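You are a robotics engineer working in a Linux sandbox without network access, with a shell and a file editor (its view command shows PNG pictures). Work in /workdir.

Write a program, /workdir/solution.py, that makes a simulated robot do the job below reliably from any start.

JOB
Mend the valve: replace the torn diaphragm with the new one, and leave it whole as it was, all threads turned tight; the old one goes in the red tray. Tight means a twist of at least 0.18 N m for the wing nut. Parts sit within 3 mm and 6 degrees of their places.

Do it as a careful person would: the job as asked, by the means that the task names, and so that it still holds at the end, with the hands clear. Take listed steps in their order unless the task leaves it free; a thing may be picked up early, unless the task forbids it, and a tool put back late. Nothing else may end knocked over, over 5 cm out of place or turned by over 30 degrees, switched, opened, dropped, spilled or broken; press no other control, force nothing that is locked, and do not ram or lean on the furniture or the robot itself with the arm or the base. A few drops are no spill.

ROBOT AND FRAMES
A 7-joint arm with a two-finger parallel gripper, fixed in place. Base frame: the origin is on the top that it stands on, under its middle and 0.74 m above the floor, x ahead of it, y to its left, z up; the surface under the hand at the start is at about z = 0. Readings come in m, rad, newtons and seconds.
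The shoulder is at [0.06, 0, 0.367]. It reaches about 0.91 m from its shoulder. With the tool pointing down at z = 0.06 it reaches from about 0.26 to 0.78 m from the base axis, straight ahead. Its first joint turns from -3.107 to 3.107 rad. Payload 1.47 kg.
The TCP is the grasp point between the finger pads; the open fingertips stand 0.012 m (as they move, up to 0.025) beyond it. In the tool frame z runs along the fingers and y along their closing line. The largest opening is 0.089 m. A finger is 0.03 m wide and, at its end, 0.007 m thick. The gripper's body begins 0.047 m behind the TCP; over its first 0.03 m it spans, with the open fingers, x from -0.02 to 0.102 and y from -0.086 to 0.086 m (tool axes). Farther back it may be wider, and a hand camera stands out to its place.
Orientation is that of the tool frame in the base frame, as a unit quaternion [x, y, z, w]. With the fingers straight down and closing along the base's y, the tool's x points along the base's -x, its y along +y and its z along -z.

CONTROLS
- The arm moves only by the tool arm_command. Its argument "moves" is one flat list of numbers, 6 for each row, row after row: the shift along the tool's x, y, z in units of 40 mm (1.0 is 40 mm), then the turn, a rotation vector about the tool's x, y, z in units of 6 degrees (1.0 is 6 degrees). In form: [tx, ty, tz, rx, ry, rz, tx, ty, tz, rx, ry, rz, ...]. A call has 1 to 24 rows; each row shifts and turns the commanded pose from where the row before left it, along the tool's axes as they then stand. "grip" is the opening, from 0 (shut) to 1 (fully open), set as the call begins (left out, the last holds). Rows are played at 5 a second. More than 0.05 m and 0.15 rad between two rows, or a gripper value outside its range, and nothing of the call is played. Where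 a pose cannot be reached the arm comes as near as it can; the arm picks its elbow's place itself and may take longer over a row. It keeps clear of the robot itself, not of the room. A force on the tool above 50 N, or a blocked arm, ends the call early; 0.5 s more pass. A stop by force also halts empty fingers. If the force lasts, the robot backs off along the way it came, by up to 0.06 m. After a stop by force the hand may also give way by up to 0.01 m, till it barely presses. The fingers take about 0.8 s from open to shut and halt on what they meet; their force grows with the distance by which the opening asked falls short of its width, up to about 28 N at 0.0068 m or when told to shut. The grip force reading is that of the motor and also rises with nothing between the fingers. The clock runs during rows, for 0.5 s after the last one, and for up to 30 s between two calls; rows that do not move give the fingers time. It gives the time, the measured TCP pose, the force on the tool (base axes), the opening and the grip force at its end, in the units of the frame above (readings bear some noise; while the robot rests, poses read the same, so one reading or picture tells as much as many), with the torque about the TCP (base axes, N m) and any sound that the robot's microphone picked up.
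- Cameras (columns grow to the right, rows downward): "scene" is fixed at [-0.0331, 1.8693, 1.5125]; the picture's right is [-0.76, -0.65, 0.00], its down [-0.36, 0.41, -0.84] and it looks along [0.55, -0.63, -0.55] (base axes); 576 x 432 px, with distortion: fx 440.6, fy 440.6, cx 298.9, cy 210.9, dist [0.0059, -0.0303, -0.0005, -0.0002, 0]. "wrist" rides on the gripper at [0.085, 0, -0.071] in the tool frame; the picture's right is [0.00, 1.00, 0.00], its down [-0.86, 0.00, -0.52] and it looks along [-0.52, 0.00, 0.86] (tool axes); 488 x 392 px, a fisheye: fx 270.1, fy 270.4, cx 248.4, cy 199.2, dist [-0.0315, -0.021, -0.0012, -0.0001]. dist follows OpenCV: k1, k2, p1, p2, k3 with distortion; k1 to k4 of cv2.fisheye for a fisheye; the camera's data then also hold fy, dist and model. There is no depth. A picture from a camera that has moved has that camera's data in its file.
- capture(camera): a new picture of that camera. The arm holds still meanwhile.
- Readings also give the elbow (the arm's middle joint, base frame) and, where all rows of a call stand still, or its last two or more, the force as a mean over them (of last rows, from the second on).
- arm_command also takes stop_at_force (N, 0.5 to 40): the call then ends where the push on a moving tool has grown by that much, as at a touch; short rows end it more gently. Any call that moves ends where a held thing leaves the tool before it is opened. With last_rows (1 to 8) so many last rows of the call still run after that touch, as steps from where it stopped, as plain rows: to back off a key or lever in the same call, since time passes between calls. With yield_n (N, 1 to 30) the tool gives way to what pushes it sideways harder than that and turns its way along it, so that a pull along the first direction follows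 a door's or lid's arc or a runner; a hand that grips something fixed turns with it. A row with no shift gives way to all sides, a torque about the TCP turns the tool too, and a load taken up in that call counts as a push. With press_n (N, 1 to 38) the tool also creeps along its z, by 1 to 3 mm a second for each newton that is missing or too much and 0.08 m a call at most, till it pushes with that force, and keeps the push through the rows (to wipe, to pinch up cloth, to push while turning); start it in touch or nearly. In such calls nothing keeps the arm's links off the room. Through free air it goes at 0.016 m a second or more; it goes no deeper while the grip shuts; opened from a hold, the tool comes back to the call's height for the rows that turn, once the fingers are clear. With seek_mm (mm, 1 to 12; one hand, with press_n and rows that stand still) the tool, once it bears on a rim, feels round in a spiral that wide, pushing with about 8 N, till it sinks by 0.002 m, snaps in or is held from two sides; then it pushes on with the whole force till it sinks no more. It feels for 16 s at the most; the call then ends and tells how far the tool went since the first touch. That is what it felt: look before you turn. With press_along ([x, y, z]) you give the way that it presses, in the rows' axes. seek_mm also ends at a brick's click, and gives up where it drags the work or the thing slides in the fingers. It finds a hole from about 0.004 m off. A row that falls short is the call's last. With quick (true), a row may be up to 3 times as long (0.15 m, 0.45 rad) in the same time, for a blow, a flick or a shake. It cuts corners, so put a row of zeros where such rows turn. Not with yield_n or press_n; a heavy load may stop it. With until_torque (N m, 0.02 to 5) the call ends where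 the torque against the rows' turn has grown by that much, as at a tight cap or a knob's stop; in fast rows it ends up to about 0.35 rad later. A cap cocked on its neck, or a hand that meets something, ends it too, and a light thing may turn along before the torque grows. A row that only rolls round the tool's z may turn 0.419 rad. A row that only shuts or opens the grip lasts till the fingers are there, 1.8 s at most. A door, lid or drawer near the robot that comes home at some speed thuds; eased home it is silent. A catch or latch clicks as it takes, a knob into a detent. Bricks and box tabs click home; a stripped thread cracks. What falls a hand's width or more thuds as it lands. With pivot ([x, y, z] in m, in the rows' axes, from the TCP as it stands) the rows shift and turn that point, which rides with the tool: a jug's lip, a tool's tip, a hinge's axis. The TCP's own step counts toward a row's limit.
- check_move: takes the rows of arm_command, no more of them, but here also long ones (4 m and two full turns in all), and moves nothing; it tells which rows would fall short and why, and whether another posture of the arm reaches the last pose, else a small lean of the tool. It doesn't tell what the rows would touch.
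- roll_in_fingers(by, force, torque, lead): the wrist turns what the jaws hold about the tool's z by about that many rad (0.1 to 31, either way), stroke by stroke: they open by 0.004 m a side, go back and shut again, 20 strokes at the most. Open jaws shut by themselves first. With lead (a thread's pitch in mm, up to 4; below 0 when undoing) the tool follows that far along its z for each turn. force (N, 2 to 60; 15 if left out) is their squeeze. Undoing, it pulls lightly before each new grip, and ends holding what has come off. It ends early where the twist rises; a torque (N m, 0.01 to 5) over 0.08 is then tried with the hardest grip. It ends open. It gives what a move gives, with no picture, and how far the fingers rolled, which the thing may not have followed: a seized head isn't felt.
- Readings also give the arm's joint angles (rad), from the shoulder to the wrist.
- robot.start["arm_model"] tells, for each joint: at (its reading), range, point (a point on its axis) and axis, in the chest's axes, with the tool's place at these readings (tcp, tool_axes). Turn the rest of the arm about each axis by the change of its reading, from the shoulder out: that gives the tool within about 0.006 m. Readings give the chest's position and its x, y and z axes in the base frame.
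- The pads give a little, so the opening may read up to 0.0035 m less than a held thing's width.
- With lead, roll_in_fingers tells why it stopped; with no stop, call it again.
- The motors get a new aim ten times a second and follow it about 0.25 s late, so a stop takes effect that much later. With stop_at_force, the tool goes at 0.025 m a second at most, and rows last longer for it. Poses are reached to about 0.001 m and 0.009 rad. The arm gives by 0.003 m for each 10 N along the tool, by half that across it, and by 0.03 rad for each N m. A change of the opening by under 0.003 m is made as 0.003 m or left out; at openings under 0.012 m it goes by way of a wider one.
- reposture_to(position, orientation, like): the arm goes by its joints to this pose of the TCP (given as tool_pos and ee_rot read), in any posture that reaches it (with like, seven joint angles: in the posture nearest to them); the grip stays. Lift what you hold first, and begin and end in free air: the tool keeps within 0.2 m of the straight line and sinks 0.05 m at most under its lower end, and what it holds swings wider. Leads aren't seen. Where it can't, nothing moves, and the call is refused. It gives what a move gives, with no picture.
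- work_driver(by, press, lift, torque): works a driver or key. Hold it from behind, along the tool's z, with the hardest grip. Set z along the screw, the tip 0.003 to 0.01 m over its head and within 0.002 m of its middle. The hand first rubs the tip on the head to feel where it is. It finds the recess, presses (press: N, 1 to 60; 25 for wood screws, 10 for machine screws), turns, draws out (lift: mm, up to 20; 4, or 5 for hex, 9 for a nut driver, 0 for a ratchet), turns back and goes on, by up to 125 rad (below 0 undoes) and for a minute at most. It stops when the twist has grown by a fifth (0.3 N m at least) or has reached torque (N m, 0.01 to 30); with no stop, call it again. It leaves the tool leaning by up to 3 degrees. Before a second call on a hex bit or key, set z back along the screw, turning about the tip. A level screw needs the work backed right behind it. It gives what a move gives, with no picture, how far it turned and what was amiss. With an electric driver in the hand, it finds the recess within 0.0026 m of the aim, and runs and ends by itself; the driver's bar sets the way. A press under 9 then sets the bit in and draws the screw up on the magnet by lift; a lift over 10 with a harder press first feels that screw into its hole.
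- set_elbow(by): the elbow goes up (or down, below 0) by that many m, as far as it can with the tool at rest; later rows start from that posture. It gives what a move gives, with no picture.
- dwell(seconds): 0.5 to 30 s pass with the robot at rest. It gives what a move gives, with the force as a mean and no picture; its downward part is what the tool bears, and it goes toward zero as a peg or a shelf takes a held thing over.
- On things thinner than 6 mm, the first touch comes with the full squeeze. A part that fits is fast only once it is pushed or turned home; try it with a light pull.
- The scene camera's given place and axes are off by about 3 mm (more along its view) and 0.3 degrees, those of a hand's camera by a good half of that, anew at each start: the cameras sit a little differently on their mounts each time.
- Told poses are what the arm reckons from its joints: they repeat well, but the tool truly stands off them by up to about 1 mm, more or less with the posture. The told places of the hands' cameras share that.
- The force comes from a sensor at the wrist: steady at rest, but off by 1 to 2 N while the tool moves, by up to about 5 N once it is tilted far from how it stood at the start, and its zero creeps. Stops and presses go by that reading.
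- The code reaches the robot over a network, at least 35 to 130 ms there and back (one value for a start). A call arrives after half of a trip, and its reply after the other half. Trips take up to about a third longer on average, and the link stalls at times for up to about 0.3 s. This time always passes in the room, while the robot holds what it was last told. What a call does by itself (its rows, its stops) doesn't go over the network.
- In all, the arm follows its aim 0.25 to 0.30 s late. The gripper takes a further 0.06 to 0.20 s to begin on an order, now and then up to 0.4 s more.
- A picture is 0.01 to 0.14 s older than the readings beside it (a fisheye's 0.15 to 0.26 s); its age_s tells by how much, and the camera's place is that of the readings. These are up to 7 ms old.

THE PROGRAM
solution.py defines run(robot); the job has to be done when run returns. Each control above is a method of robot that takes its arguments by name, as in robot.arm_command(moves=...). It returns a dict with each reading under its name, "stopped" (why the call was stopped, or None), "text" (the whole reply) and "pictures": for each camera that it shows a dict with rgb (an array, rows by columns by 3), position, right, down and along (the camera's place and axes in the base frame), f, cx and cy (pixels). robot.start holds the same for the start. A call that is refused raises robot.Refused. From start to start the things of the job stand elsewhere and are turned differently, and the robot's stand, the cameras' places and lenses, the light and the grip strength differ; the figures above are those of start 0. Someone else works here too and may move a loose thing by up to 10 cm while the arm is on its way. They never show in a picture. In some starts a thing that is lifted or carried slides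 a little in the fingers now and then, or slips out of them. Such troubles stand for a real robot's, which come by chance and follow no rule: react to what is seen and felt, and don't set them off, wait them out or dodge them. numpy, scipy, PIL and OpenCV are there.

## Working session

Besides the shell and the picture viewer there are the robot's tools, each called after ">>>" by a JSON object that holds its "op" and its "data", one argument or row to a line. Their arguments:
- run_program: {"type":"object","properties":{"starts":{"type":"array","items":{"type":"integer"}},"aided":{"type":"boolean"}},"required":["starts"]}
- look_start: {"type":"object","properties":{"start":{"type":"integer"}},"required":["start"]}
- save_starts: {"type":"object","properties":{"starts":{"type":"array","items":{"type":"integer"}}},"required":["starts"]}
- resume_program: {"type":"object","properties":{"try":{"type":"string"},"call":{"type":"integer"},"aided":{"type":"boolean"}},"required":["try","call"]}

Start 0 reads:
time_s: 0.0
tool_pos: [0.4789, 0.0305, 0.3619]
ee_rot: [0.0, 1.0, 0.0, 0.0]
force: [0.2, -0.1, 0.0]
moment: [0.02, 0.02, 0.0]
finger_gap: 0.0888
grip_force: 0.0
joint angles: [1.518, -0.654, -1.162, 2.101, -0.607, 1.377, -2.562]
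elbow: [0.1, -0.1637, 0.6121]
chest position: [0.0001, 0.0001, 0.367]
chest axes: [[1.0, -0.0002, 0.0], [0.0002, 1.0, 0.0], [0.0, 0.0, 1.0]]
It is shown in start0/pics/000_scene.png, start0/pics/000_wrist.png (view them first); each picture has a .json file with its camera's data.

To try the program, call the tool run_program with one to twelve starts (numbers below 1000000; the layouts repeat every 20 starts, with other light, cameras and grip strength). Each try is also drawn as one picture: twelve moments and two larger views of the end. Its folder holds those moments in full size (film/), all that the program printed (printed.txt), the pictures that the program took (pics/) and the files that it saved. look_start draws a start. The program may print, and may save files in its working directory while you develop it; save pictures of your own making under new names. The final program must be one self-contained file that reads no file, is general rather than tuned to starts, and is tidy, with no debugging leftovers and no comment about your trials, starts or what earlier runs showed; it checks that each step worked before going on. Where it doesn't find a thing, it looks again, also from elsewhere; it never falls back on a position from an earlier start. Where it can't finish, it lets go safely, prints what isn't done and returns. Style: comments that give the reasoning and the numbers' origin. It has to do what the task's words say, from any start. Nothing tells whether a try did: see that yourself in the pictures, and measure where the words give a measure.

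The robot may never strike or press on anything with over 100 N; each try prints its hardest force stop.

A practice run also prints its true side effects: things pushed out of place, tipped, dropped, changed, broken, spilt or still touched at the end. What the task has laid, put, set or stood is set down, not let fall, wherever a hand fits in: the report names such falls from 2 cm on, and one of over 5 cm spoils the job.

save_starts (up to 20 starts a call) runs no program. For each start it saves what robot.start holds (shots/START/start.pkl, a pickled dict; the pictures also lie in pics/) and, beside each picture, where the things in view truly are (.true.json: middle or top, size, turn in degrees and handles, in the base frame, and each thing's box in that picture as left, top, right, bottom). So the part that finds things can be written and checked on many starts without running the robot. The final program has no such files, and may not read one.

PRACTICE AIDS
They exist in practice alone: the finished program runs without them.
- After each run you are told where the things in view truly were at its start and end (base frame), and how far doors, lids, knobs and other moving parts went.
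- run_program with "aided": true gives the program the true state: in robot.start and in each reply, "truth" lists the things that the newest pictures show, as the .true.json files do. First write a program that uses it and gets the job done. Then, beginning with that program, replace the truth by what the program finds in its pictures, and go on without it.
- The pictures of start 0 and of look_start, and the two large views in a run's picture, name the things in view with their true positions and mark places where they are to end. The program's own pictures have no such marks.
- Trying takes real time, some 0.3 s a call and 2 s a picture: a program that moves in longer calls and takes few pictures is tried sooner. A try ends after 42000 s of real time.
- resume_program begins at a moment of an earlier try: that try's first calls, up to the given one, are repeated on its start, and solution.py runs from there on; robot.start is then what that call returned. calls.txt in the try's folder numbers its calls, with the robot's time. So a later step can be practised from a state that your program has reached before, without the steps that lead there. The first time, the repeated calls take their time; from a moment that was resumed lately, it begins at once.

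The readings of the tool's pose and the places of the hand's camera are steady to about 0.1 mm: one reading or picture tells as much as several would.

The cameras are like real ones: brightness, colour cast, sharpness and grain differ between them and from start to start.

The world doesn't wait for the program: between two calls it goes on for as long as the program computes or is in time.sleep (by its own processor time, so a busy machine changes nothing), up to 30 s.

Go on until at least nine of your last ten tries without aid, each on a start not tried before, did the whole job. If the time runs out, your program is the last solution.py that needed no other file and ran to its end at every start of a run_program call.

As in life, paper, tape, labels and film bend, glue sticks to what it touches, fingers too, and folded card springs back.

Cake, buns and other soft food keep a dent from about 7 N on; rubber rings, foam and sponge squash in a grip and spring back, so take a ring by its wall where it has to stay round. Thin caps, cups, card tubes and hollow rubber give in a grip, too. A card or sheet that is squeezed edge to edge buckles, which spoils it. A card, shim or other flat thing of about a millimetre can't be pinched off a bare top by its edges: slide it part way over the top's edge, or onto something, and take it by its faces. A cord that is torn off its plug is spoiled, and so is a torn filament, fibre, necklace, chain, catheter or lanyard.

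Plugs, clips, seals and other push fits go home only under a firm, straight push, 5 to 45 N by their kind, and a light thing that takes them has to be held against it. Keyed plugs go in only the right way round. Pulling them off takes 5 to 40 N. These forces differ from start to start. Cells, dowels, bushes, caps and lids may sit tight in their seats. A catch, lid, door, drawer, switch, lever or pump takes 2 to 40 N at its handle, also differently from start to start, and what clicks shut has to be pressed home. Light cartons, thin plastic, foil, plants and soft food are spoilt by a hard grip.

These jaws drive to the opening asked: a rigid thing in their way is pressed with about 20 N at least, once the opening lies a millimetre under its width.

```bash
cd /workdir; ls -laR . | head -50; cat start0/pics/*.json; nproc; python3 -c "import cv2, scipy, numpy; print(cv2.__version__, scipy.__version__, numpy.__version__)"; pip list 2>/dev/null
```

```text
.:
total 16
drwxr-xr-x  4 agent agent 4096 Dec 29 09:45 .
drwxr-xr-x 22 root  root  4096 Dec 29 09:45 ..
drwxr-xr-x  2 agent agent 4096 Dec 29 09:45 pics
drwxr-xr-x  3 agent agent 4096 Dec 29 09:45 start0

./pics:
total 8
drwxr-xr-x 2 agent agent 4096 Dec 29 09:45 .
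drwxr-xr-x 4 agent agent 4096 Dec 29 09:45 ..

./start0:
total 12
drwxr-xr-x 3 agent agent 4096 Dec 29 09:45 .
drwxr-xr-x 4 agent agent 4096 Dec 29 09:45 ..
drwxr-xr-x 2 agent agent 4096 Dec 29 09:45 pics

./start0/pics:
total 676
drwxr-xr-x 2 agent agent   4096 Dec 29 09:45 .
drwxr-xr-x 3 agent agent   4096 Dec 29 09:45 ..
-rw-r--r-- 1 agent agent    278 Jan  1  1970 000_scene.json
-rw-r--r-- 1 agent agent 358648 Jan  1  1970 000_scene.png
-rw-r--r-- 1 agent agent    275 Jan  1  1970 000_wrist.json
-rw-r--r-- 1 agent agent 312228 Jan  1  1970 000_wrist.png
{"position": [-0.0331, 1.8693, 1.5125], "right": [-0.756, -0.6546, 0.0], "down": [-0.3592, 0.4149, -0.836], "along": [0.5472, -0.6319, -0.5488], "f": 440.6, "cx": 298.9, "cy": 210.9, "fy": 440.6, "dist": [0.0059, -0.0303, -0.0005, -0.0002, 0], "model": "radial", "age_s": 0.037}{"position": [0.3944, 0.0306, 0.4331], "right": [0.0006, 1.0, -0.0006], "down": [0.8552, -0.0001, 0.5183], "along": [0.5183, -0.0008, -0.8552], "f": 270.1, "cx": 248.4, "cy": 199.2, "fy": 270.4, "dist": [-0.0315, -0.021, -0.0012, -0.0001], "model": "fisheye", "age_s": 0.219}2
4.12.0 1.16.1 2.3.5
```

View /workdir/start0/pics/000_scene.png

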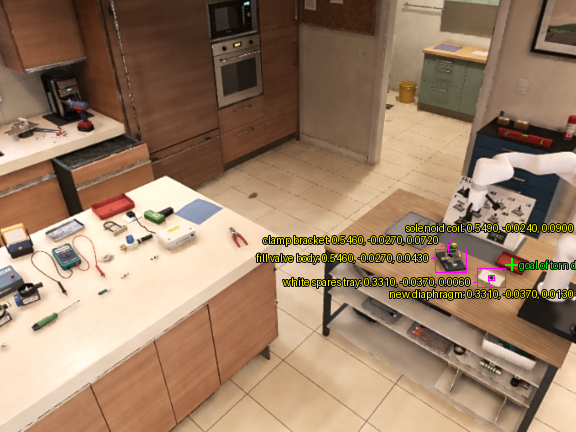

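View /workdir/start0/pics/000_wrist.png

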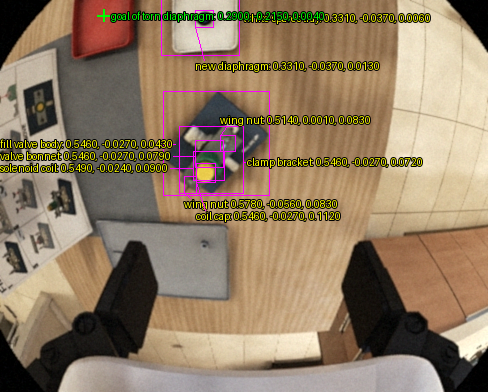

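>>> {"op": "save_starts", "data": {
  "starts": [0,1,2,3,4,5,6,7,8,9,10,11,12,13,14,15,16,17,18,19]
}}

```text
shots/0: start.pkl, pics/000_scene.true.json, pics/000_wrist.true.json
shots/1: start.pkl, pics/000_scene.true.json, pics/000_wrist.true.json
shots/2: start.pkl, pics/000_scene.true.json, pics/000_wrist.true.json
shots/3: start.pkl, pics/000_scene.true.json, pics/000_wrist.true.json
shots/4: start.pkl, pics/000_scene.true.json, pics/000_wrist.true.json
shots/5: start.pkl, pics/000_scene.true.json, pics/000_wrist.true.json
shots/6: start.pkl, pics/000_scene.true.json, pics/000_wrist.true.json
shots/7: start.pkl, pics/000_scene.true.json, pics/000_wrist.true.json
shots/8: start.pkl, pics/000_scene.true.json, pics/000_wrist.true.json
shots/9: start.pkl, pics/000_scene.true.json, pics/000_wrist.true.json
shots/10: start.pkl, pics/000_scene.true.json, pics/000_wrist.true.json
shots/11: start.pkl, pics/000_scene.true.json, pics/000_wrist.true.json
shots/12: start.pkl, pics/000_scene.true.json, pics/000_wrist.true.json
shots/13: start.pkl, pics/000_scene.true.json, pics/000_wrist.true.json
shots/14: start.pkl, pics/000_scene.true.json, pics/000_wrist.true.json
shots/15: start.pkl, pics/000_scene.true.json, pics/000_wrist.true.json
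shots/16: start.pkl, pics/000_scene.true.json, pics/000_wrist.true.json
shots/17: start.pkl, pics/000_scene.true.json, pics/000_wrist.true.json
shots/18: start.pkl, pics/000_scene.true.json, pics/000_wrist.true.json
shots/19: start.pkl, pics/000_scene.true.json, pics/000_wrist.true.json
```

>>> {"op": "look_start", "data": {
  "start": 1
}}

```text
time_s: 0.0
tool_pos: [0.4895, 0.0211, 0.3338]
ee_rot: [0.0, 1.0, 0.0, 0.0]
force: [0.0, 0.2, 0.0]
moment: [-0.03, 0.0, 0.0]
finger_gap: 0.0888
grip_force: 0.1
joint angles: [1.67, -0.878, -1.248, 2.101, -0.824, 1.457, -2.44]
elbow: [0.131, -0.2091, 0.567]
chest position: [-0.0, -0.0001, 0.3669]
chest axes: [[1.0, -0.0002, 0.0], [0.0002, 1.0, 0.0], [0.0, 0.0, 1.0]]
pictures: runs/002_start1/pics/000_scene.png, runs/002_start1/pics/000_wrist.png
```

```bash
cd /workdir; ls shots/0 shots/0/pics; cat shots/0/pics/000_wrist.true.json; echo; cat shots/0/pics/000_scene.true.json; python3 -c "
import pickle
d=pickle.load(open('shots/0/start.pkl','rb'))
for k,v in d.items():
    if k=='pictures':
        for c,p in v.items(): print(c,{a:(b if a!='rgb' else b.shape) for a,b in p.items()})
    else: print(k,v)
"
```

```text
shots/0:
pics
start.pkl

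shots/0/pics:
000_scene.json
000_scene.png
000_scene.true.json
000_wrist.json
000_wrist.png
000_wrist.true.json
{"time_s": 0.0, "things": [{"name": "fill valve body", "centre": [0.546, -0.027, 0.043], "size": [0.15, 0.11, 0.085], "yaw": 138.0, "tilt": 0, "foot_top_z": [0.0, 0.085], "box": [163, 91, 269, 195]}, {"name": "new diaphragm", "centre": [0.331, -0.037, 0.013], "size": [0.026, 0.026, 0.018], "yaw": 180.0, "tilt": 0, "foot_top_z": [0.004, 0.022], "box": [195, 10, 213, 27]}, {"name": "valve bonnet", "centre": [0.546, -0.027, 0.079], "size": [0.042, 0.042, 0.068], "yaw": 138.0, "tilt": 0, "foot_top_z": [0.045, 0.113], "box": [195, 140, 223, 167]}, {"name": "clamp bracket", "centre": [0.546, -0.027, 0.072], "size": [0.11, 0.034, 0.006], "yaw": 138.0, "tilt": 0, "foot_top_z": [0.069, 0.075], "box": [179, 126, 243, 193]}, {"name": "solenoid coil", "centre": [0.549, -0.024, 0.09], "size": [0.034, 0.044, 0.03], "yaw": 138.0, "tilt": 0, "foot_top_z": [0.075, 0.105], "box": [193, 151, 224, 180]}, {"name": "wing nut", "centre": [0.578, -0.056, 0.083], "size": [0.028, 0.012, 0.016], "yaw": 138.0, "tilt": 0, "foot_top_z": [0.075, 0.091], "box": [184, 176, 196, 193]}, {"name": "wing nut", "centre": [0.514, 0.001, 0.083], "size": [0.028, 0.012, 0.016], "yaw": 138.0, "tilt": 0, "foot_top_z": [0.075, 0.091], "box": [220, 135, 235, 151]}, {"name": "coil cap", "centre": [0.546, -0.027, 0.112], "size": [0.024, 0.024, 0.012], "yaw": 138.0, "tilt": 0, "foot_top_z": [0.106, 0.118], "box": [196, 163, 215, 182]}, {"name": "scrap", "top": [0.29, -0.215, 0.004], "size": [0.134, 0.114], "yaw": 180.0}, {"name": "white spares tray", "centre": [0.331, -0.037, 0.006], "size": [0.11, 0.1, 0.012], "yaw": 180.0, "tilt": 0, "foot_top_z": [0.0, 0.012], "box": [161, -14, 239, 55]}]}
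{"time_s": 0.0, "things": [{"name": "fill valve body", "centre": [0.546, -0.027, 0.043], "size": [0.15, 0.11, 0.085], "yaw": 138.0, "tilt": 0, "foot_top_z": [0.0, 0.085], "box": [435, 249, 466, 272]}, {"name": "new diaphragm", "centre": [0.331, -0.037, 0.013], "size": [0.026, 0.026, 0.018], "yaw": 180.0, "tilt": 0, "foot_top_z": [0.004, 0.022], "box": [488, 275, 494, 280]}, {"name": "valve bonnet", "centre": [0.546, -0.027, 0.079], "size": [0.042, 0.042, 0.068], "yaw": 138.0, "tilt": 0, "foot_top_z": [0.045, 0.113]}, {"name": "clamp bracket", "centre": [0.546, -0.027, 0.072], "size": [0.11, 0.034, 0.006], "yaw": 138.0, "tilt": 0, "foot_top_z": [0.069, 0.075], "box": [445, 245, 461, 259]}, {"name": "solenoid coil", "centre": [0.549, -0.024, 0.09], "size": [0.034, 0.044, 0.03], "yaw": 138.0, "tilt": 0, "foot_top_z": [0.075, 0.105], "box": [448, 245, 457, 253]}, {"name": "wing nut", "centre": [0.578, -0.056, 0.083], "size": [0.028, 0.012, 0.016], "yaw": 138.0, "tilt": 0, "foot_top_z": [0.075, 0.091]}, {"name": "wing nut", "centre": [0.514, 0.001, 0.083], "size": [0.028, 0.012, 0.016], "yaw": 138.0, "tilt": 0, "foot_top_z": [0.075, 0.091]}, {"name": "coil cap", "centre": [0.546, -0.027, 0.112], "size": [0.024, 0.024, 0.012], "yaw": 138.0, "tilt": 0, "foot_top_z": [0.106, 0.118]}, {"name": "scrap", "top": [0.29, -0.215, 0.004], "size": [0.134, 0.114], "yaw": 180.0}, {"name": "white spares tray", "centre": [0.331, -0.037, 0.006], "size": [0.11, 0.1, 0.012], "yaw": 180.0, "tilt": 0, "foot_top_z": [0.0, 0.012], "box": [477, 268, 505, 287]}]}stopped None
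text time_s: 0.0
tool_pos: [0.4789, 0.0305, 0.3619]
ee_rot: [0.0, 1.0, 0.0, 0.0]
force: [0.2, -0.1, 0.0]
moment: [0.02, 0.02, 0.0]
finger_gap: 0.0888
grip_force: 0.0
joint angles: [1.518, -0.654, -1.162, 2.101, -0.607, 1.377, -2.562]
elbow: [0.1, -0.1637, 0.6121]
chest position: [0.0001, 0.0001, 0.367]
chest axes: [[1.0, -0.0002, 0.0], [0.0002, 1.0, 0.0], [0.0, 0.0, 1.0]]
time_s 0.0
tool_pos [0.4789, 0.0305, 0.3619]
ee_rot [0.0, 1.0, 0.0, 0.0]
force [0.2, -0.1, 0.0]
moment [0.02, 0.02, 0.0]
finger_gap 0.0888
grip_force 0.0
joint angles [1.518, -0.654, -1.162, 2.101, -0.607, 1.377, -2.562]
elbow [0.1, -0.1637, 0.6121]
chest position [0.0001, 0.0001, 0.367]
chest axes [[1.0, -0.0002, 0.0], [0.0002, 1.0, 0.0], [0.0, 0.0, 1.0]]
scene {'position': array([-0.0331,  1.8693,  1.5125]), 'right': array([-0.756 , -0.6546,  0.    ]), 'down': array([-0.3592,  0.4149, -0.836 ]), 'along': array([ 0.5472, -0.6319, -0.5488]), 'f': 440.6, 'cx': 298.9, 'cy': 210.9, 'fy': 440.6, 'dist': array([ 0.0059, -0.0303, -0.0005, -0.0002,  0.    ]), 'model': 'radial', 'age_s': 0.037, 'rgb': (432, 576, 3)}
wrist {'position': array([0.3944, 0.0306, 0.4331]), 'right': array([ 6.e-04,  1.e+00, -6.e-04]), 'down': array([ 8.552e-01, -1.000e-04,  5.183e-01]), 'along': array([ 5.183e-01, -8.000e-04, -8.552e-01]), 'f': 270.1, 'cx': 248.4, 'cy': 199.2, 'fy': 270.4, 'dist': array([-0.0315, -0.021 , -0.0012, -0.0001]), 'model': 'fisheye', 'age_s': 0.219, 'rgb': (392, 488, 3)}
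arm_model {'at': [1.51809, -0.65485, -1.16309, 2.1005, -0.60703, 1.37706, -2.56267], 'range': [[-3.05433, 3.05433], [-2.02458, 2.05949], [-3.05433, 3.05433], [-0.05236, 3.15905], [-3.05433, 3.05433], [-1.65806, 3.10669], [-3.05433, 3.05433]], 'point': [[0.06, 0.0, 0.0], [0.06, 0.0, 0.0], [0.0506, -0.1782, 0.2324], [0.0996, -0.1642, 0.2451], [0.4154, -0.0107, 0.2417], [0.4154, -0.0107, 0.2417], [0.4791, 0.0308, 0.1447]], 'axis': [[0.0, 0.0, 1.0], [-0.9986, 0.0526, 0.0], [-0.032, -0.6082, 0.7932], [-0.3576, 0.748, 0.5591], [0.8216, 0.5366, -0.1924], [-0.5469, 0.8372, -0.0008], [0.0005, -0.0006, -1.0]], 'slides': [False, False, False, False, False, False, False], 'tcp': [0.4792, 0.0307, -0.0051], 'tool_axes': [[-1.0, 0.0002, -0.0005], [0.0002, 1.0, -0.0006], [0.0005, -0.0006, -1.0]]}
```

View /workdir/runs/002_start1/pics/000_wrist.png

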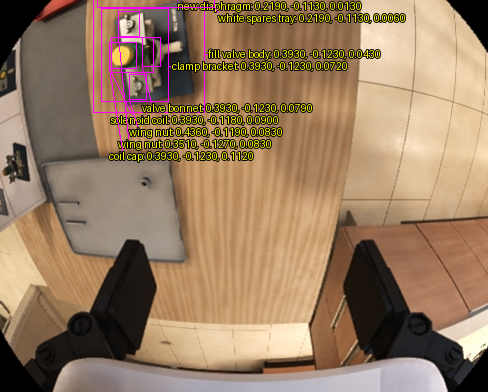

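View /workdir/runs/002_start1/pics/000_scene.png

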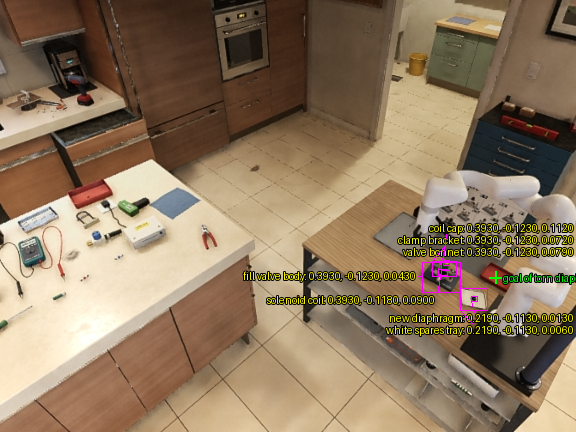

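```bash
cd /workdir; mkdir -p tmp; cat > tmp/ov.py <<'E'
import json,pickle,cv2,numpy as np
ims=[];sc=[]
for s in range(20):
    d=pickle.load(open(f'shots/{s}/start.pkl','rb'))
    th={}
    for c in ['wrist','scene']:
        for t in json.load(open(f'shots/{s}/pics/000_{c}.true.json'))['things']:
            th[(t['name'],str(t.get('centre',t.get('top'))))]=t
    print(s,d['tool_pos'],d['joint angles'], d['pictures']['scene']['position'])
    for (n,c),t in th.items(): print('    ',n,c,t['size'],t.get('yaw'))
    im=d['pictures']['wrist']['rgb'][:,:,::-1].copy(); cv2.putText(im,str(s),(5,20),0,.7,(0,255,0),2); ims.append(im)
    im=d['pictures']['scene']['rgb'][:,:,::-1].copy(); cv2.putText(im,str(s),(5,20),0,.7,(0,255,0),2); sc.append(im)
for k in range(2):
  cv2.imwrite(f'tmp/w{k}.png',np.vstack([np.hstack([cv2.resize(i,(488,392)) for i in (ims+ims)[k*12+r*4:k*12+r*4+4]]) for r in range(3)]))
  cv2.imwrite(f'tmp/s{k}.png',np.vstack([np.hstack([cv2.resize(i,(488,392)) for i in (sc+sc)[k*12+r*4:k*12+r*4+4]]) for r in range(3)]))
E
python3 tmp/ov.py
```

```text
0 [0.4789, 0.0305, 0.3619] [1.518, -0.654, -1.162, 2.101, -0.607, 1.377, -2.562] [-0.0331  1.8693  1.5125]
     fill valve body [0.546, -0.027, 0.043] [0.15, 0.11, 0.085] 138.0
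     new diaphragm [0.331, -0.037, 0.013] [0.026, 0.026, 0.018] 180.0
     valve bonnet [0.546, -0.027, 0.079] [0.042, 0.042, 0.068] 138.0
     clamp bracket [0.546, -0.027, 0.072] [0.11, 0.034, 0.006] 138.0
     solenoid coil [0.549, -0.024, 0.09] [0.034, 0.044, 0.03] 138.0
     wing nut [0.578, -0.056, 0.083] [0.028, 0.012, 0.016] 138.0
     wing nut [0.514, 0.001, 0.083] [0.028, 0.012, 0.016] 138.0
     coil cap [0.546, -0.027, 0.112] [0.024, 0.024, 0.012] 138.0
     scrap [0.29, -0.215, 0.004] [0.134, 0.114] 180.0
     white spares tray [0.331, -0.037, 0.006] [0.11, 0.1, 0.012] 180.0
1 [0.4895, 0.0211, 0.3338] [1.67, -0.878, -1.248, 2.101, -0.824, 1.457, -2.44] [0.0338 1.2247 1.4771]
     fill valve body [0.393, -0.123, 0.043] [0.15, 0.11, 0.085] -175.0
     new diaphragm [0.219, -0.113, 0.013] [0.026, 0.026, 0.018] -150.0
     valve bonnet [0.393, -0.123, 0.079] [0.042, 0.042, 0.068] -175.0
     clamp bracket [0.393, -0.123, 0.072] [0.11, 0.034, 0.006] -175.0
     solenoid coil [0.393, -0.118, 0.09] [0.034, 0.044, 0.03] -175.0
     wing nut [0.436, -0.119, 0.083] [0.028, 0.012, 0.016] -175.0
     wing nut [0.351, -0.127, 0.083] [0.028, 0.012, 0.016] -175.0
     coil cap [0.393, -0.123, 0.112] [0.024, 0.024, 0.012] -175.0
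     scrap [0.19, -0.315, 0.004] [0.134, 0.114] 180.0
     white spares tray [0.219, -0.113, 0.006] [0.11, 0.1, 0.012] -150.0
2 [0.3865, 0.1421, 0.3846] [1.246, -0.559, -0.67, 2.265, -0.346, 1.342, -2.405] [0.3469 1.1804 1.3384]
     fill valve body [0.435, -0.013, 0.043] [0.15, 0.11, 0.085] -173.0
     new diaphragm [0.277, 0.0, 0.013] [0.026, 0.026, 0.018] 178.0
     valve bonnet [0.435, -0.013, 0.079] [0.042, 0.042, 0.068] -173.0
     clamp bracket [0.435, -0.013, 0.072] [0.11, 0.034, 0.006] -173.0
     solenoid coil [0.435, -0.008, 0.09] [0.034, 0.044, 0.03] -173.0
     wing nut [0.478, -0.007, 0.083] [0.028, 0.012, 0.016] -173.0
     wing nut [0.393, -0.018, 0.083] [0.028, 0.012, 0.016] -173.0
     coil cap [0.435, -0.013, 0.112] [0.024, 0.024, 0.012] -173.0
     scrap [0.24, -0.165, 0.004] [0.134, 0.114] 180.0
     white spares tray [0.277, 0.0, 0.006] [0.11, 0.1, 0.012] 178.0
3 [0.3698, -0.2284, 0.2942] [-0.913, -0.253, 0.264, 2.396, 0.079, 0.993, 2.442] [0.0733 1.4425 0.3714]
     fill valve body [0.449, -0.11, 0.043] [0.15, 0.11, 0.085] 142.0
     new diaphragm [0.223, -0.134, 0.013] [0.026, 0.026, 0.018] -147.0
     valve bonnet [0.449, -0.11, 0.079] [0.042, 0.042, 0.068] 142.0
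     clamp bracket [0.449, -0.11, 0.072] [0.11, 0.034, 0.006] 142.0
     solenoid coil [0.452, -0.106, 0.09] [0.034, 0.044, 0.03] 142.0
     wing nut [0.483, -0.136, 0.083] [0.028, 0.012, 0.016] 142.0
     wing nut [0.415, -0.084, 0.083] [0.028, 0.012, 0.016] 142.0
     coil cap [0.449, -0.11, 0.112] [0.024, 0.024, 0.012] 142.0
     scrap [0.189, -0.311, 0.004] [0.134, 0.114] 180.0
     white spares tray [0.223, -0.134, 0.006] [0.11, 0.1, 0.012] -147.0
     red tray [0.189, -0.311, 0.013] [0.14, 0.12, 0.025] 180.0
     valve leaflet [0.462, -0.53, 0.133] [0.42, 0.193, 0.265] 176.0
     grey work tray [0.696, -0.249, 0.008] [0.24, 0.3, 0.015] -179.0
4 [0.4476, 0.1193, 0.299] [1.62, -0.545, -1.182, 2.288, -0.555, 1.141, -2.393] [3.2578 1.776  0.6115]
     fill valve body [0.46, -0.109, 0.043] [0.15, 0.11, 0.085] 142.0
     new diaphragm [0.276, -0.034, 0.013] [0.026, 0.026, 0.018] -168.0
     valve bonnet [0.46, -0.109, 0.079] [0.042, 0.042, 0.068] 142.0
     clamp bracket [0.46, -0.109, 0.072] [0.11, 0.034, 0.006] 142.0
     solenoid coil [0.463, -0.105, 0.09] [0.034, 0.044, 0.03] 142.0
     wing nut [0.494, -0.135, 0.083] [0.028, 0.012, 0.016] 142.0
     wing nut [0.426, -0.083, 0.083] [0.028, 0.012, 0.016] 142.0
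     coil cap [0.46, -0.109, 0.112] [0.024, 0.024, 0.012] 142.0
     scrap [0.24, -0.215, 0.004] [0.134, 0.114] 180.0
     white spares tray [0.276, -0.034, 0.006] [0.11, 0.1, 0.012] -168.0
5 [0.461, -0.0457, 0.3175] [-1.625, -0.88, 1.197, 2.225, 0.817, 1.405, 2.361] [0.1095 1.5546 1.3287]
     fill valve body [0.414, -0.134, 0.043] [0.15, 0.11, 0.085] 131.0
     new diaphragm [0.22, -0.065, 0.013] [0.026, 0.026, 0.018] 154.0
     valve bonnet [0.414, -0.134, 0.079] [0.042, 0.042, 0.068] 131.0
     clamp bracket [0.414, -0.134, 0.072] [0.11, 0.034, 0.006] 131.0
     solenoid coil [0.417, -0.131, 0.09] [0.034, 0.044, 0.03] 131.0
     wing nut [0.442, -0.167, 0.083] [0.028, 0.012, 0.016] 131.0
     wing nut [0.385, -0.102, 0.083] [0.028, 0.012, 0.016] 131.0
     coil cap [0.414, -0.134, 0.112] [0.024, 0.024, 0.012] 131.0
     scrap [0.19, -0.265, 0.004] [0.134, 0.114] 180.0
     white spares tray [0.22, -0.065, 0.006] [0.11, 0.1, 0.012] 154.0
     grey work tray [0.68, -0.21, 0.008] [0.24, 0.3, 0.015] 180.0
6 [0.4336, -0.1329, 0.2963] [-1.009, -0.258, 0.634, 2.351, 0.18, 1.009, 2.655] [0.1946 0.9805 1.0954]
     fill valve body [0.52, -0.079, 0.043] [0.15, 0.11, 0.085] 139.0
     new diaphragm [0.332, -0.141, 0.013] [0.026, 0.026, 0.018] 172.0
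     valve bonnet [0.52, -0.079, 0.079] [0.042, 0.042, 0.068] 139.0
     clamp bracket [0.52, -0.079, 0.072] [0.11, 0.034, 0.006] 139.0
     solenoid coil [0.524, -0.076, 0.09] [0.034, 0.044, 0.03] 139.0
     wing nut [0.553, -0.107, 0.083] [0.028, 0.012, 0.016] 139.0
     wing nut [0.488, -0.051, 0.083] [0.028, 0.012, 0.016] 139.0
     coil cap [0.52, -0.079, 0.112] [0.024, 0.024, 0.012] 139.0
     scrap [0.29, -0.315, 0.004] [0.134, 0.114] 180.0
     white spares tray [0.332, -0.141, 0.006] [0.11, 0.1, 0.012] 172.0
     red tray [0.29, -0.315, 0.013] [0.14, 0.12, 0.025] 180.0
7 [0.4547, 0.0868, 0.2888] [1.56, -0.564, -1.213, 2.307, -0.586, 1.126, -2.456] [-0.4291  1.5884  1.4061]
     fill valve body [0.355, -0.064, 0.043] [0.15, 0.11, 0.085] -121.0
     new diaphragm [0.187, -0.079, 0.013] [0.026, 0.026, 0.018] 175.0
     valve bonnet [0.355, -0.064, 0.079] [0.042, 0.042, 0.068] -121.0
     clamp bracket [0.355, -0.064, 0.072] [0.11, 0.034, 0.006] -121.0
     solenoid coil [0.351, -0.062, 0.09] [0.034, 0.044, 0.03] -121.0
     wing nut [0.377, -0.027, 0.083] [0.028, 0.012, 0.016] -121.0
     wing nut [0.333, -0.101, 0.083] [0.028, 0.012, 0.016] -121.0
     coil cap [0.355, -0.064, 0.112] [0.024, 0.024, 0.012] -121.0
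     scrap [0.14, -0.265, 0.004] [0.134, 0.114] 180.0
     white spares tray [0.187, -0.079, 0.006] [0.11, 0.1, 0.012] 175.0
     grey work tray [0.63, -0.21, 0.008] [0.24, 0.3, 0.015] 180.0
8 [0.3766, -0.3516, 0.3685] [-0.845, -0.012, 0.007, 1.936, 0.0, 1.218, 2.306] [0.3257 1.4311 1.5302]
     fill valve body [0.497, -0.133, 0.043] [0.15, 0.11, 0.085] 165.0
     new diaphragm [0.328, -0.172, 0.013] [0.026, 0.026, 0.018] 164.0
     valve bonnet [0.497, -0.133, 0.079] [0.042, 0.042, 0.068] 165.0
     clamp bracket [0.497, -0.133, 0.072] [0.11, 0.034, 0.006] 165.0
     solenoid coil [0.498, -0.128, 0.09] [0.034, 0.044, 0.03] 165.0
     wing nut [0.539, -0.144, 0.083] [0.028, 0.012, 0.016] 165.0
     wing nut [0.456, -0.121, 0.083] [0.028, 0.012, 0.016] 165.0
     coil cap [0.497, -0.133, 0.112] [0.024, 0.024, 0.012] 165.0
     scrap [0.29, -0.315, 0.004] [0.134, 0.114] 180.0
     red tray [0.29, -0.315, 0.013] [0.14, 0.12, 0.025] 180.0
     valve leaflet [0.549, -0.533, 0.133] [0.42, 0.193, 0.265] 178.0
     white spares tray [0.328, -0.172, 0.006] [0.11, 0.1, 0.012] 164.0
9 [0.463, -0.0006, 0.337] [1.529, 1.061, -1.997, 2.169, 0.918, 1.593, 2.381] [-0.151   0.2889  1.4863]
     fill valve body [0.534, -0.232, 0.043] [0.15, 0.11, 0.085] 151.0
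     new diaphragm [0.344, -0.183, 0.013] [0.026, 0.026, 0.018] -175.0
     valve bonnet [0.534, -0.232, 0.079] [0.042, 0.042, 0.068] 151.0
     clamp bracket [0.534, -0.232, 0.072] [0.11, 0.034, 0.006] 151.0
     solenoid coil [0.536, -0.228, 0.09] [0.034, 0.044, 0.03] 151.0
     wing nut [0.572, -0.253, 0.083] [0.028, 0.012, 0.016] 151.0
     wing nut [0.496, -0.211, 0.083] [0.028, 0.012, 0.016] 151.0
     coil cap [0.534, -0.232, 0.112] [0.024, 0.024, 0.012] 151.0
     scrap [0.29, -0.315, 0.004] [0.134, 0.114] 180.0
     white spares tray [0.344, -0.183, 0.006] [0.11, 0.1, 0.012] -175.0
10 [0.3695, 0.1291, 0.3307] [1.18, -0.606, -0.67, 2.456, -0.387, 1.21, -2.398] [0.224  1.8449 0.8736]
     fill valve body [0.518, -0.201, 0.043] [0.15, 0.11, 0.085] -158.0
     new diaphragm [0.341, -0.156, 0.013] [0.026, 0.026, 0.018] -157.0
     valve bonnet [0.518, -0.201, 0.079] [0.042, 0.042, 0.068] -158.0
     clamp bracket [0.518, -0.201, 0.072] [0.11, 0.034, 0.006] -158.0
     solenoid coil [0.516, -0.196, 0.09] [0.034, 0.044, 0.03] -158.0
     wing nut [0.558, -0.185, 0.083] [0.028, 0.012, 0.016] -158.0
     wing nut [0.478, -0.217, 0.083] [0.028, 0.012, 0.016] -158.0
     coil cap [0.518, -0.201, 0.112] [0.024, 0.024, 0.012] -158.0
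     scrap [0.29, -0.315, 0.004] [0.134, 0.114] 180.0
     white spares tray [0.341, -0.156, 0.006] [0.11, 0.1, 0.012] -157.0
11 [0.4439, 0.0696, 0.3588] [1.532, -0.744, -1.058, 2.197, -0.639, 1.407, -2.403] [-0.3938  1.0893  0.621 ]
     fill valve body [0.513, -0.158, 0.043] [0.15, 0.11, 0.085] 169.0
     new diaphragm [0.348, -0.07, 0.013] [0.026, 0.026, 0.018] -177.0
     valve bonnet [0.513, -0.158, 0.079] [0.042, 0.042, 0.068] 169.0
     clamp bracket [0.513, -0.158, 0.072] [0.11, 0.034, 0.006] 169.0
     solenoid coil [0.514, -0.153, 0.09] [0.034, 0.044, 0.03] 169.0
     wing nut [0.555, -0.166, 0.083] [0.028, 0.012, 0.016] 169.0
     wing nut [0.471, -0.15, 0.083] [0.028, 0.012, 0.016] 169.0
     coil cap [0.513, -0.158, 0.112] [0.024, 0.024, 0.012] 169.0
     scrap [0.29, -0.265, 0.004] [0.134, 0.114] 180.0
     white spares tray [0.348, -0.07, 0.006] [0.11, 0.1, 0.012] -177.0
12 [0.15, -0.3264, 0.3658] [-1.414, -0.475, 0.094, 2.377, 0.045, 1.237, 1.798] [-0.0016  1.4781  1.2708]
     fill valve body [0.464, -0.141, 0.043] [0.15, 0.11, 0.085] 151.0
     new diaphragm [0.287, -0.138, 0.013] [0.026, 0.026, 0.018] -175.0
     valve bonnet [0.464, -0.141, 0.079] [0.042, 0.042, 0.068] 151.0
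     clamp bracket [0.464, -0.141, 0.072] [0.11, 0.034, 0.006] 151.0
     solenoid coil [0.467, -0.137, 0.09] [0.034, 0.044, 0.03] 151.0
     wing nut [0.502, -0.162, 0.083] [0.028, 0.012, 0.016] 151.0
     scrap [0.24, -0.315, 0.004] [0.134, 0.114] 180.0
     red tray [0.24, -0.315, 0.013] [0.14, 0.12, 0.025] 180.0
     white spares tray [0.287, -0.138, 0.006] [0.11, 0.1, 0.012] -175.0
13 [0.4593, -0.0565, 0.3584] [-1.674, -0.904, 1.122, 2.138, 0.789, 1.527, 2.332] [-0.1087  1.7019  1.4864]
     fill valve body [0.532, -0.25, 0.043] [0.15, 0.11, 0.085] -155.0
     new diaphragm [0.323, -0.145, 0.013] [0.026, 0.026, 0.018] -148.0
     valve bonnet [0.532, -0.25, 0.079] [0.042, 0.042, 0.068] -155.0
     clamp bracket [0.532, -0.25, 0.072] [0.11, 0.034, 0.006] -155.0
     solenoid coil [0.53, -0.245, 0.09] [0.034, 0.044, 0.03] -155.0
     wing nut [0.571, -0.231, 0.083] [0.028, 0.012, 0.016] -155.0
     wing nut [0.493, -0.268, 0.083] [0.028, 0.012, 0.016] -155.0
     coil cap [0.532, -0.25, 0.112] [0.024, 0.024, 0.012] -155.0
     scrap [0.29, -0.315, 0.004] [0.134, 0.114] 180.0
     white spares tray [0.323, -0.145, 0.006] [0.11, 0.1, 0.012] -148.0
14 [0.451, -0.1053, 0.3436] [-1.782, -0.88, 1.152, 2.168, 0.787, 1.471, 2.222] [0.2649 0.3723 1.5986]
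     fill valve body [0.357, -0.155, 0.043] [0.15, 0.11, 0.085] 130.0
     new diaphragm [0.177, -0.127, 0.013] [0.026, 0.026, 0.018] 165.0
     clamp bracket [0.357, -0.155, 0.072] [0.11, 0.034, 0.006] 130.0
     solenoid coil [0.361, -0.152, 0.09] [0.034, 0.044, 0.03] 130.0
     wing nut [0.384, -0.188, 0.083] [0.028, 0.012, 0.016] 130.0
     wing nut [0.329, -0.122, 0.083] [0.028, 0.012, 0.016] 130.0
     coil cap [0.357, -0.155, 0.112] [0.024, 0.024, 0.012] 130.0
     scrap [0.14, -0.265, 0.004] [0.134, 0.114] 180.0
     grey work tray [0.649, -0.21, 0.008] [0.24, 0.3, 0.015] -180.0
     white spares tray [0.177, -0.127, 0.006] [0.11, 0.1, 0.012] 165.0
15 [0.3525, -0.1704, 0.3084] [-0.99, -0.471, 0.421, 2.506, 0.213, 1.08, 2.429] [0.0429 0.5295 1.1237]
     fill valve body [0.493, -0.002, 0.043] [0.15, 0.11, 0.085] -136.0
     new diaphragm [0.317, -0.039, 0.013] [0.026, 0.026, 0.018] -179.0
     valve bonnet [0.493, -0.002, 0.079] [0.042, 0.042, 0.068] -136.0
     clamp bracket [0.493, -0.002, 0.072] [0.11, 0.034, 0.006] -136.0
     solenoid coil [0.489, 0.002, 0.09] [0.034, 0.044, 0.03] -136.0
     wing nut [0.524, 0.028, 0.083] [0.028, 0.012, 0.016] -136.0
     wing nut [0.462, -0.031, 0.083] [0.028, 0.012, 0.016] -136.0
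     coil cap [0.493, -0.002, 0.112] [0.024, 0.024, 0.012] -136.0
     scrap [0.29, -0.215, 0.004] [0.134, 0.114] -180.0
     red tray [0.29, -0.215, 0.013] [0.14, 0.12, 0.025] -180.0
     white spares tray [0.317, -0.039, 0.006] [0.11, 0.1, 0.012] -179.0
     valve leaflet [0.565, -0.432, 0.133] [0.42, 0.193, 0.265] 180.0
16 [0.3897, -0.0122, 0.3677] [1.26, -0.998, -0.89, 2.335, -0.712, 1.576, -2.477] [3.5236 1.9964 1.4611]
     fill valve body [0.394, -0.246, 0.043] [0.15, 0.11, 0.085] 145.0
     new diaphragm [0.219, -0.127, 0.013] [0.026, 0.026, 0.018] 178.0
     valve bonnet [0.394, -0.246, 0.079] [0.042, 0.042, 0.068] 145.0
     clamp bracket [0.394, -0.246, 0.072] [0.11, 0.034, 0.006] 145.0
     solenoid coil [0.397, -0.242, 0.09] [0.034, 0.044, 0.03] 145.0
     wing nut [0.429, -0.271, 0.083] [0.028, 0.012, 0.016] 145.0
     wing nut [0.359, -0.221, 0.083] [0.028, 0.012, 0.016] 145.0
     coil cap [0.394, -0.246, 0.112] [0.024, 0.024, 0.012] 145.0
     scrap [0.19, -0.315, 0.004] [0.134, 0.114] 180.0
     white spares tray [0.219, -0.127, 0.006] [0.11, 0.1, 0.012] 178.0
17 [0.4108, 0.1626, 0.2947] [1.255, -0.337, -0.771, 2.381, -0.274, 1.025, -2.484] [0.6474 1.5183 1.2735]
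     fill valve body [0.501, -0.045, 0.043] [0.15, 0.11, 0.085] -168.0
     new diaphragm [0.312, -0.067, 0.013] [0.026, 0.026, 0.018] -171.0
     valve bonnet [0.501, -0.045, 0.079] [0.042, 0.042, 0.068] -168.0
     clamp bracket [0.501, -0.045, 0.072] [0.11, 0.034, 0.006] -168.0
     solenoid coil [0.5, -0.04, 0.09] [0.034, 0.044, 0.03] -168.0
     wing nut [0.543, -0.035, 0.083] [0.028, 0.012, 0.016] -168.0
     wing nut [0.459, -0.054, 0.083] [0.028, 0.012, 0.016] -168.0
     coil cap [0.501, -0.045, 0.112] [0.024, 0.024, 0.012] -168.0
     scrap [0.29, -0.215, 0.004] [0.134, 0.114] 180.0
     white spares tray [0.312, -0.067, 0.006] [0.11, 0.1, 0.012] -171.0
18 [0.1871, -0.3878, 0.2858] [-1.328, -0.157, 0.072, 2.335, 0.014, 0.962, 1.876] [0.1024 1.2803 1.5665]
     fill valve body [0.362, -0.141, 0.043] [0.15, 0.11, 0.085] -166.0
     new diaphragm [0.188, -0.149, 0.013] [0.026, 0.026, 0.018] -162.0
     valve bonnet [0.362, -0.141, 0.079] [0.042, 0.042, 0.068] -166.0
     clamp bracket [0.362, -0.141, 0.072] [0.11, 0.034, 0.006] -166.0
     solenoid coil [0.361, -0.136, 0.09] [0.034, 0.044, 0.03] -166.0
     wing nut [0.404, -0.13, 0.083] [0.028, 0.012, 0.016] -166.0
     wing nut [0.32, -0.151, 0.083] [0.028, 0.012, 0.016] -166.0
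     coil cap [0.362, -0.141, 0.112] [0.024, 0.024, 0.012] -166.0
     scrap [0.14, -0.315, 0.004] [0.134, 0.114] 180.0
     red tray [0.14, -0.315, 0.013] [0.14, 0.12, 0.025] 180.0
     valve leaflet [0.417, -0.537, 0.133] [0.42, 0.193, 0.265] -180.0
     white spares tray [0.188, -0.149, 0.006] [0.11, 0.1, 0.012] -162.0
19 [0.5338, 0.0104, 0.3046] [1.775, -0.635, -1.517, 2.021, -0.677, 1.243, -2.616] [0.1015 0.6081 1.1766]
     fill valve body [0.497, -0.223, 0.043] [0.15, 0.11, 0.085] 178.0
     new diaphragm [0.334, -0.11, 0.013] [0.026, 0.026, 0.018] -172.0
     valve bonnet [0.497, -0.223, 0.079] [0.042, 0.042, 0.068] 178.0
     clamp bracket [0.497, -0.223, 0.072] [0.11, 0.034, 0.006] 178.0
     solenoid coil [0.497, -0.218, 0.09] [0.034, 0.044, 0.03] 178.0
     wing nut [0.54, -0.224, 0.083] [0.028, 0.012, 0.016] 178.0
     wing nut [0.454, -0.222, 0.083] [0.028, 0.012, 0.016] 178.0
     coil cap [0.497, -0.223, 0.112] [0.024, 0.024, 0.012] 178.0
     scrap [0.29, -0.265, 0.004] [0.134, 0.114] 180.0
     white spares tray [0.334, -0.11, 0.006] [0.11, 0.1, 0.012] -172.0
```

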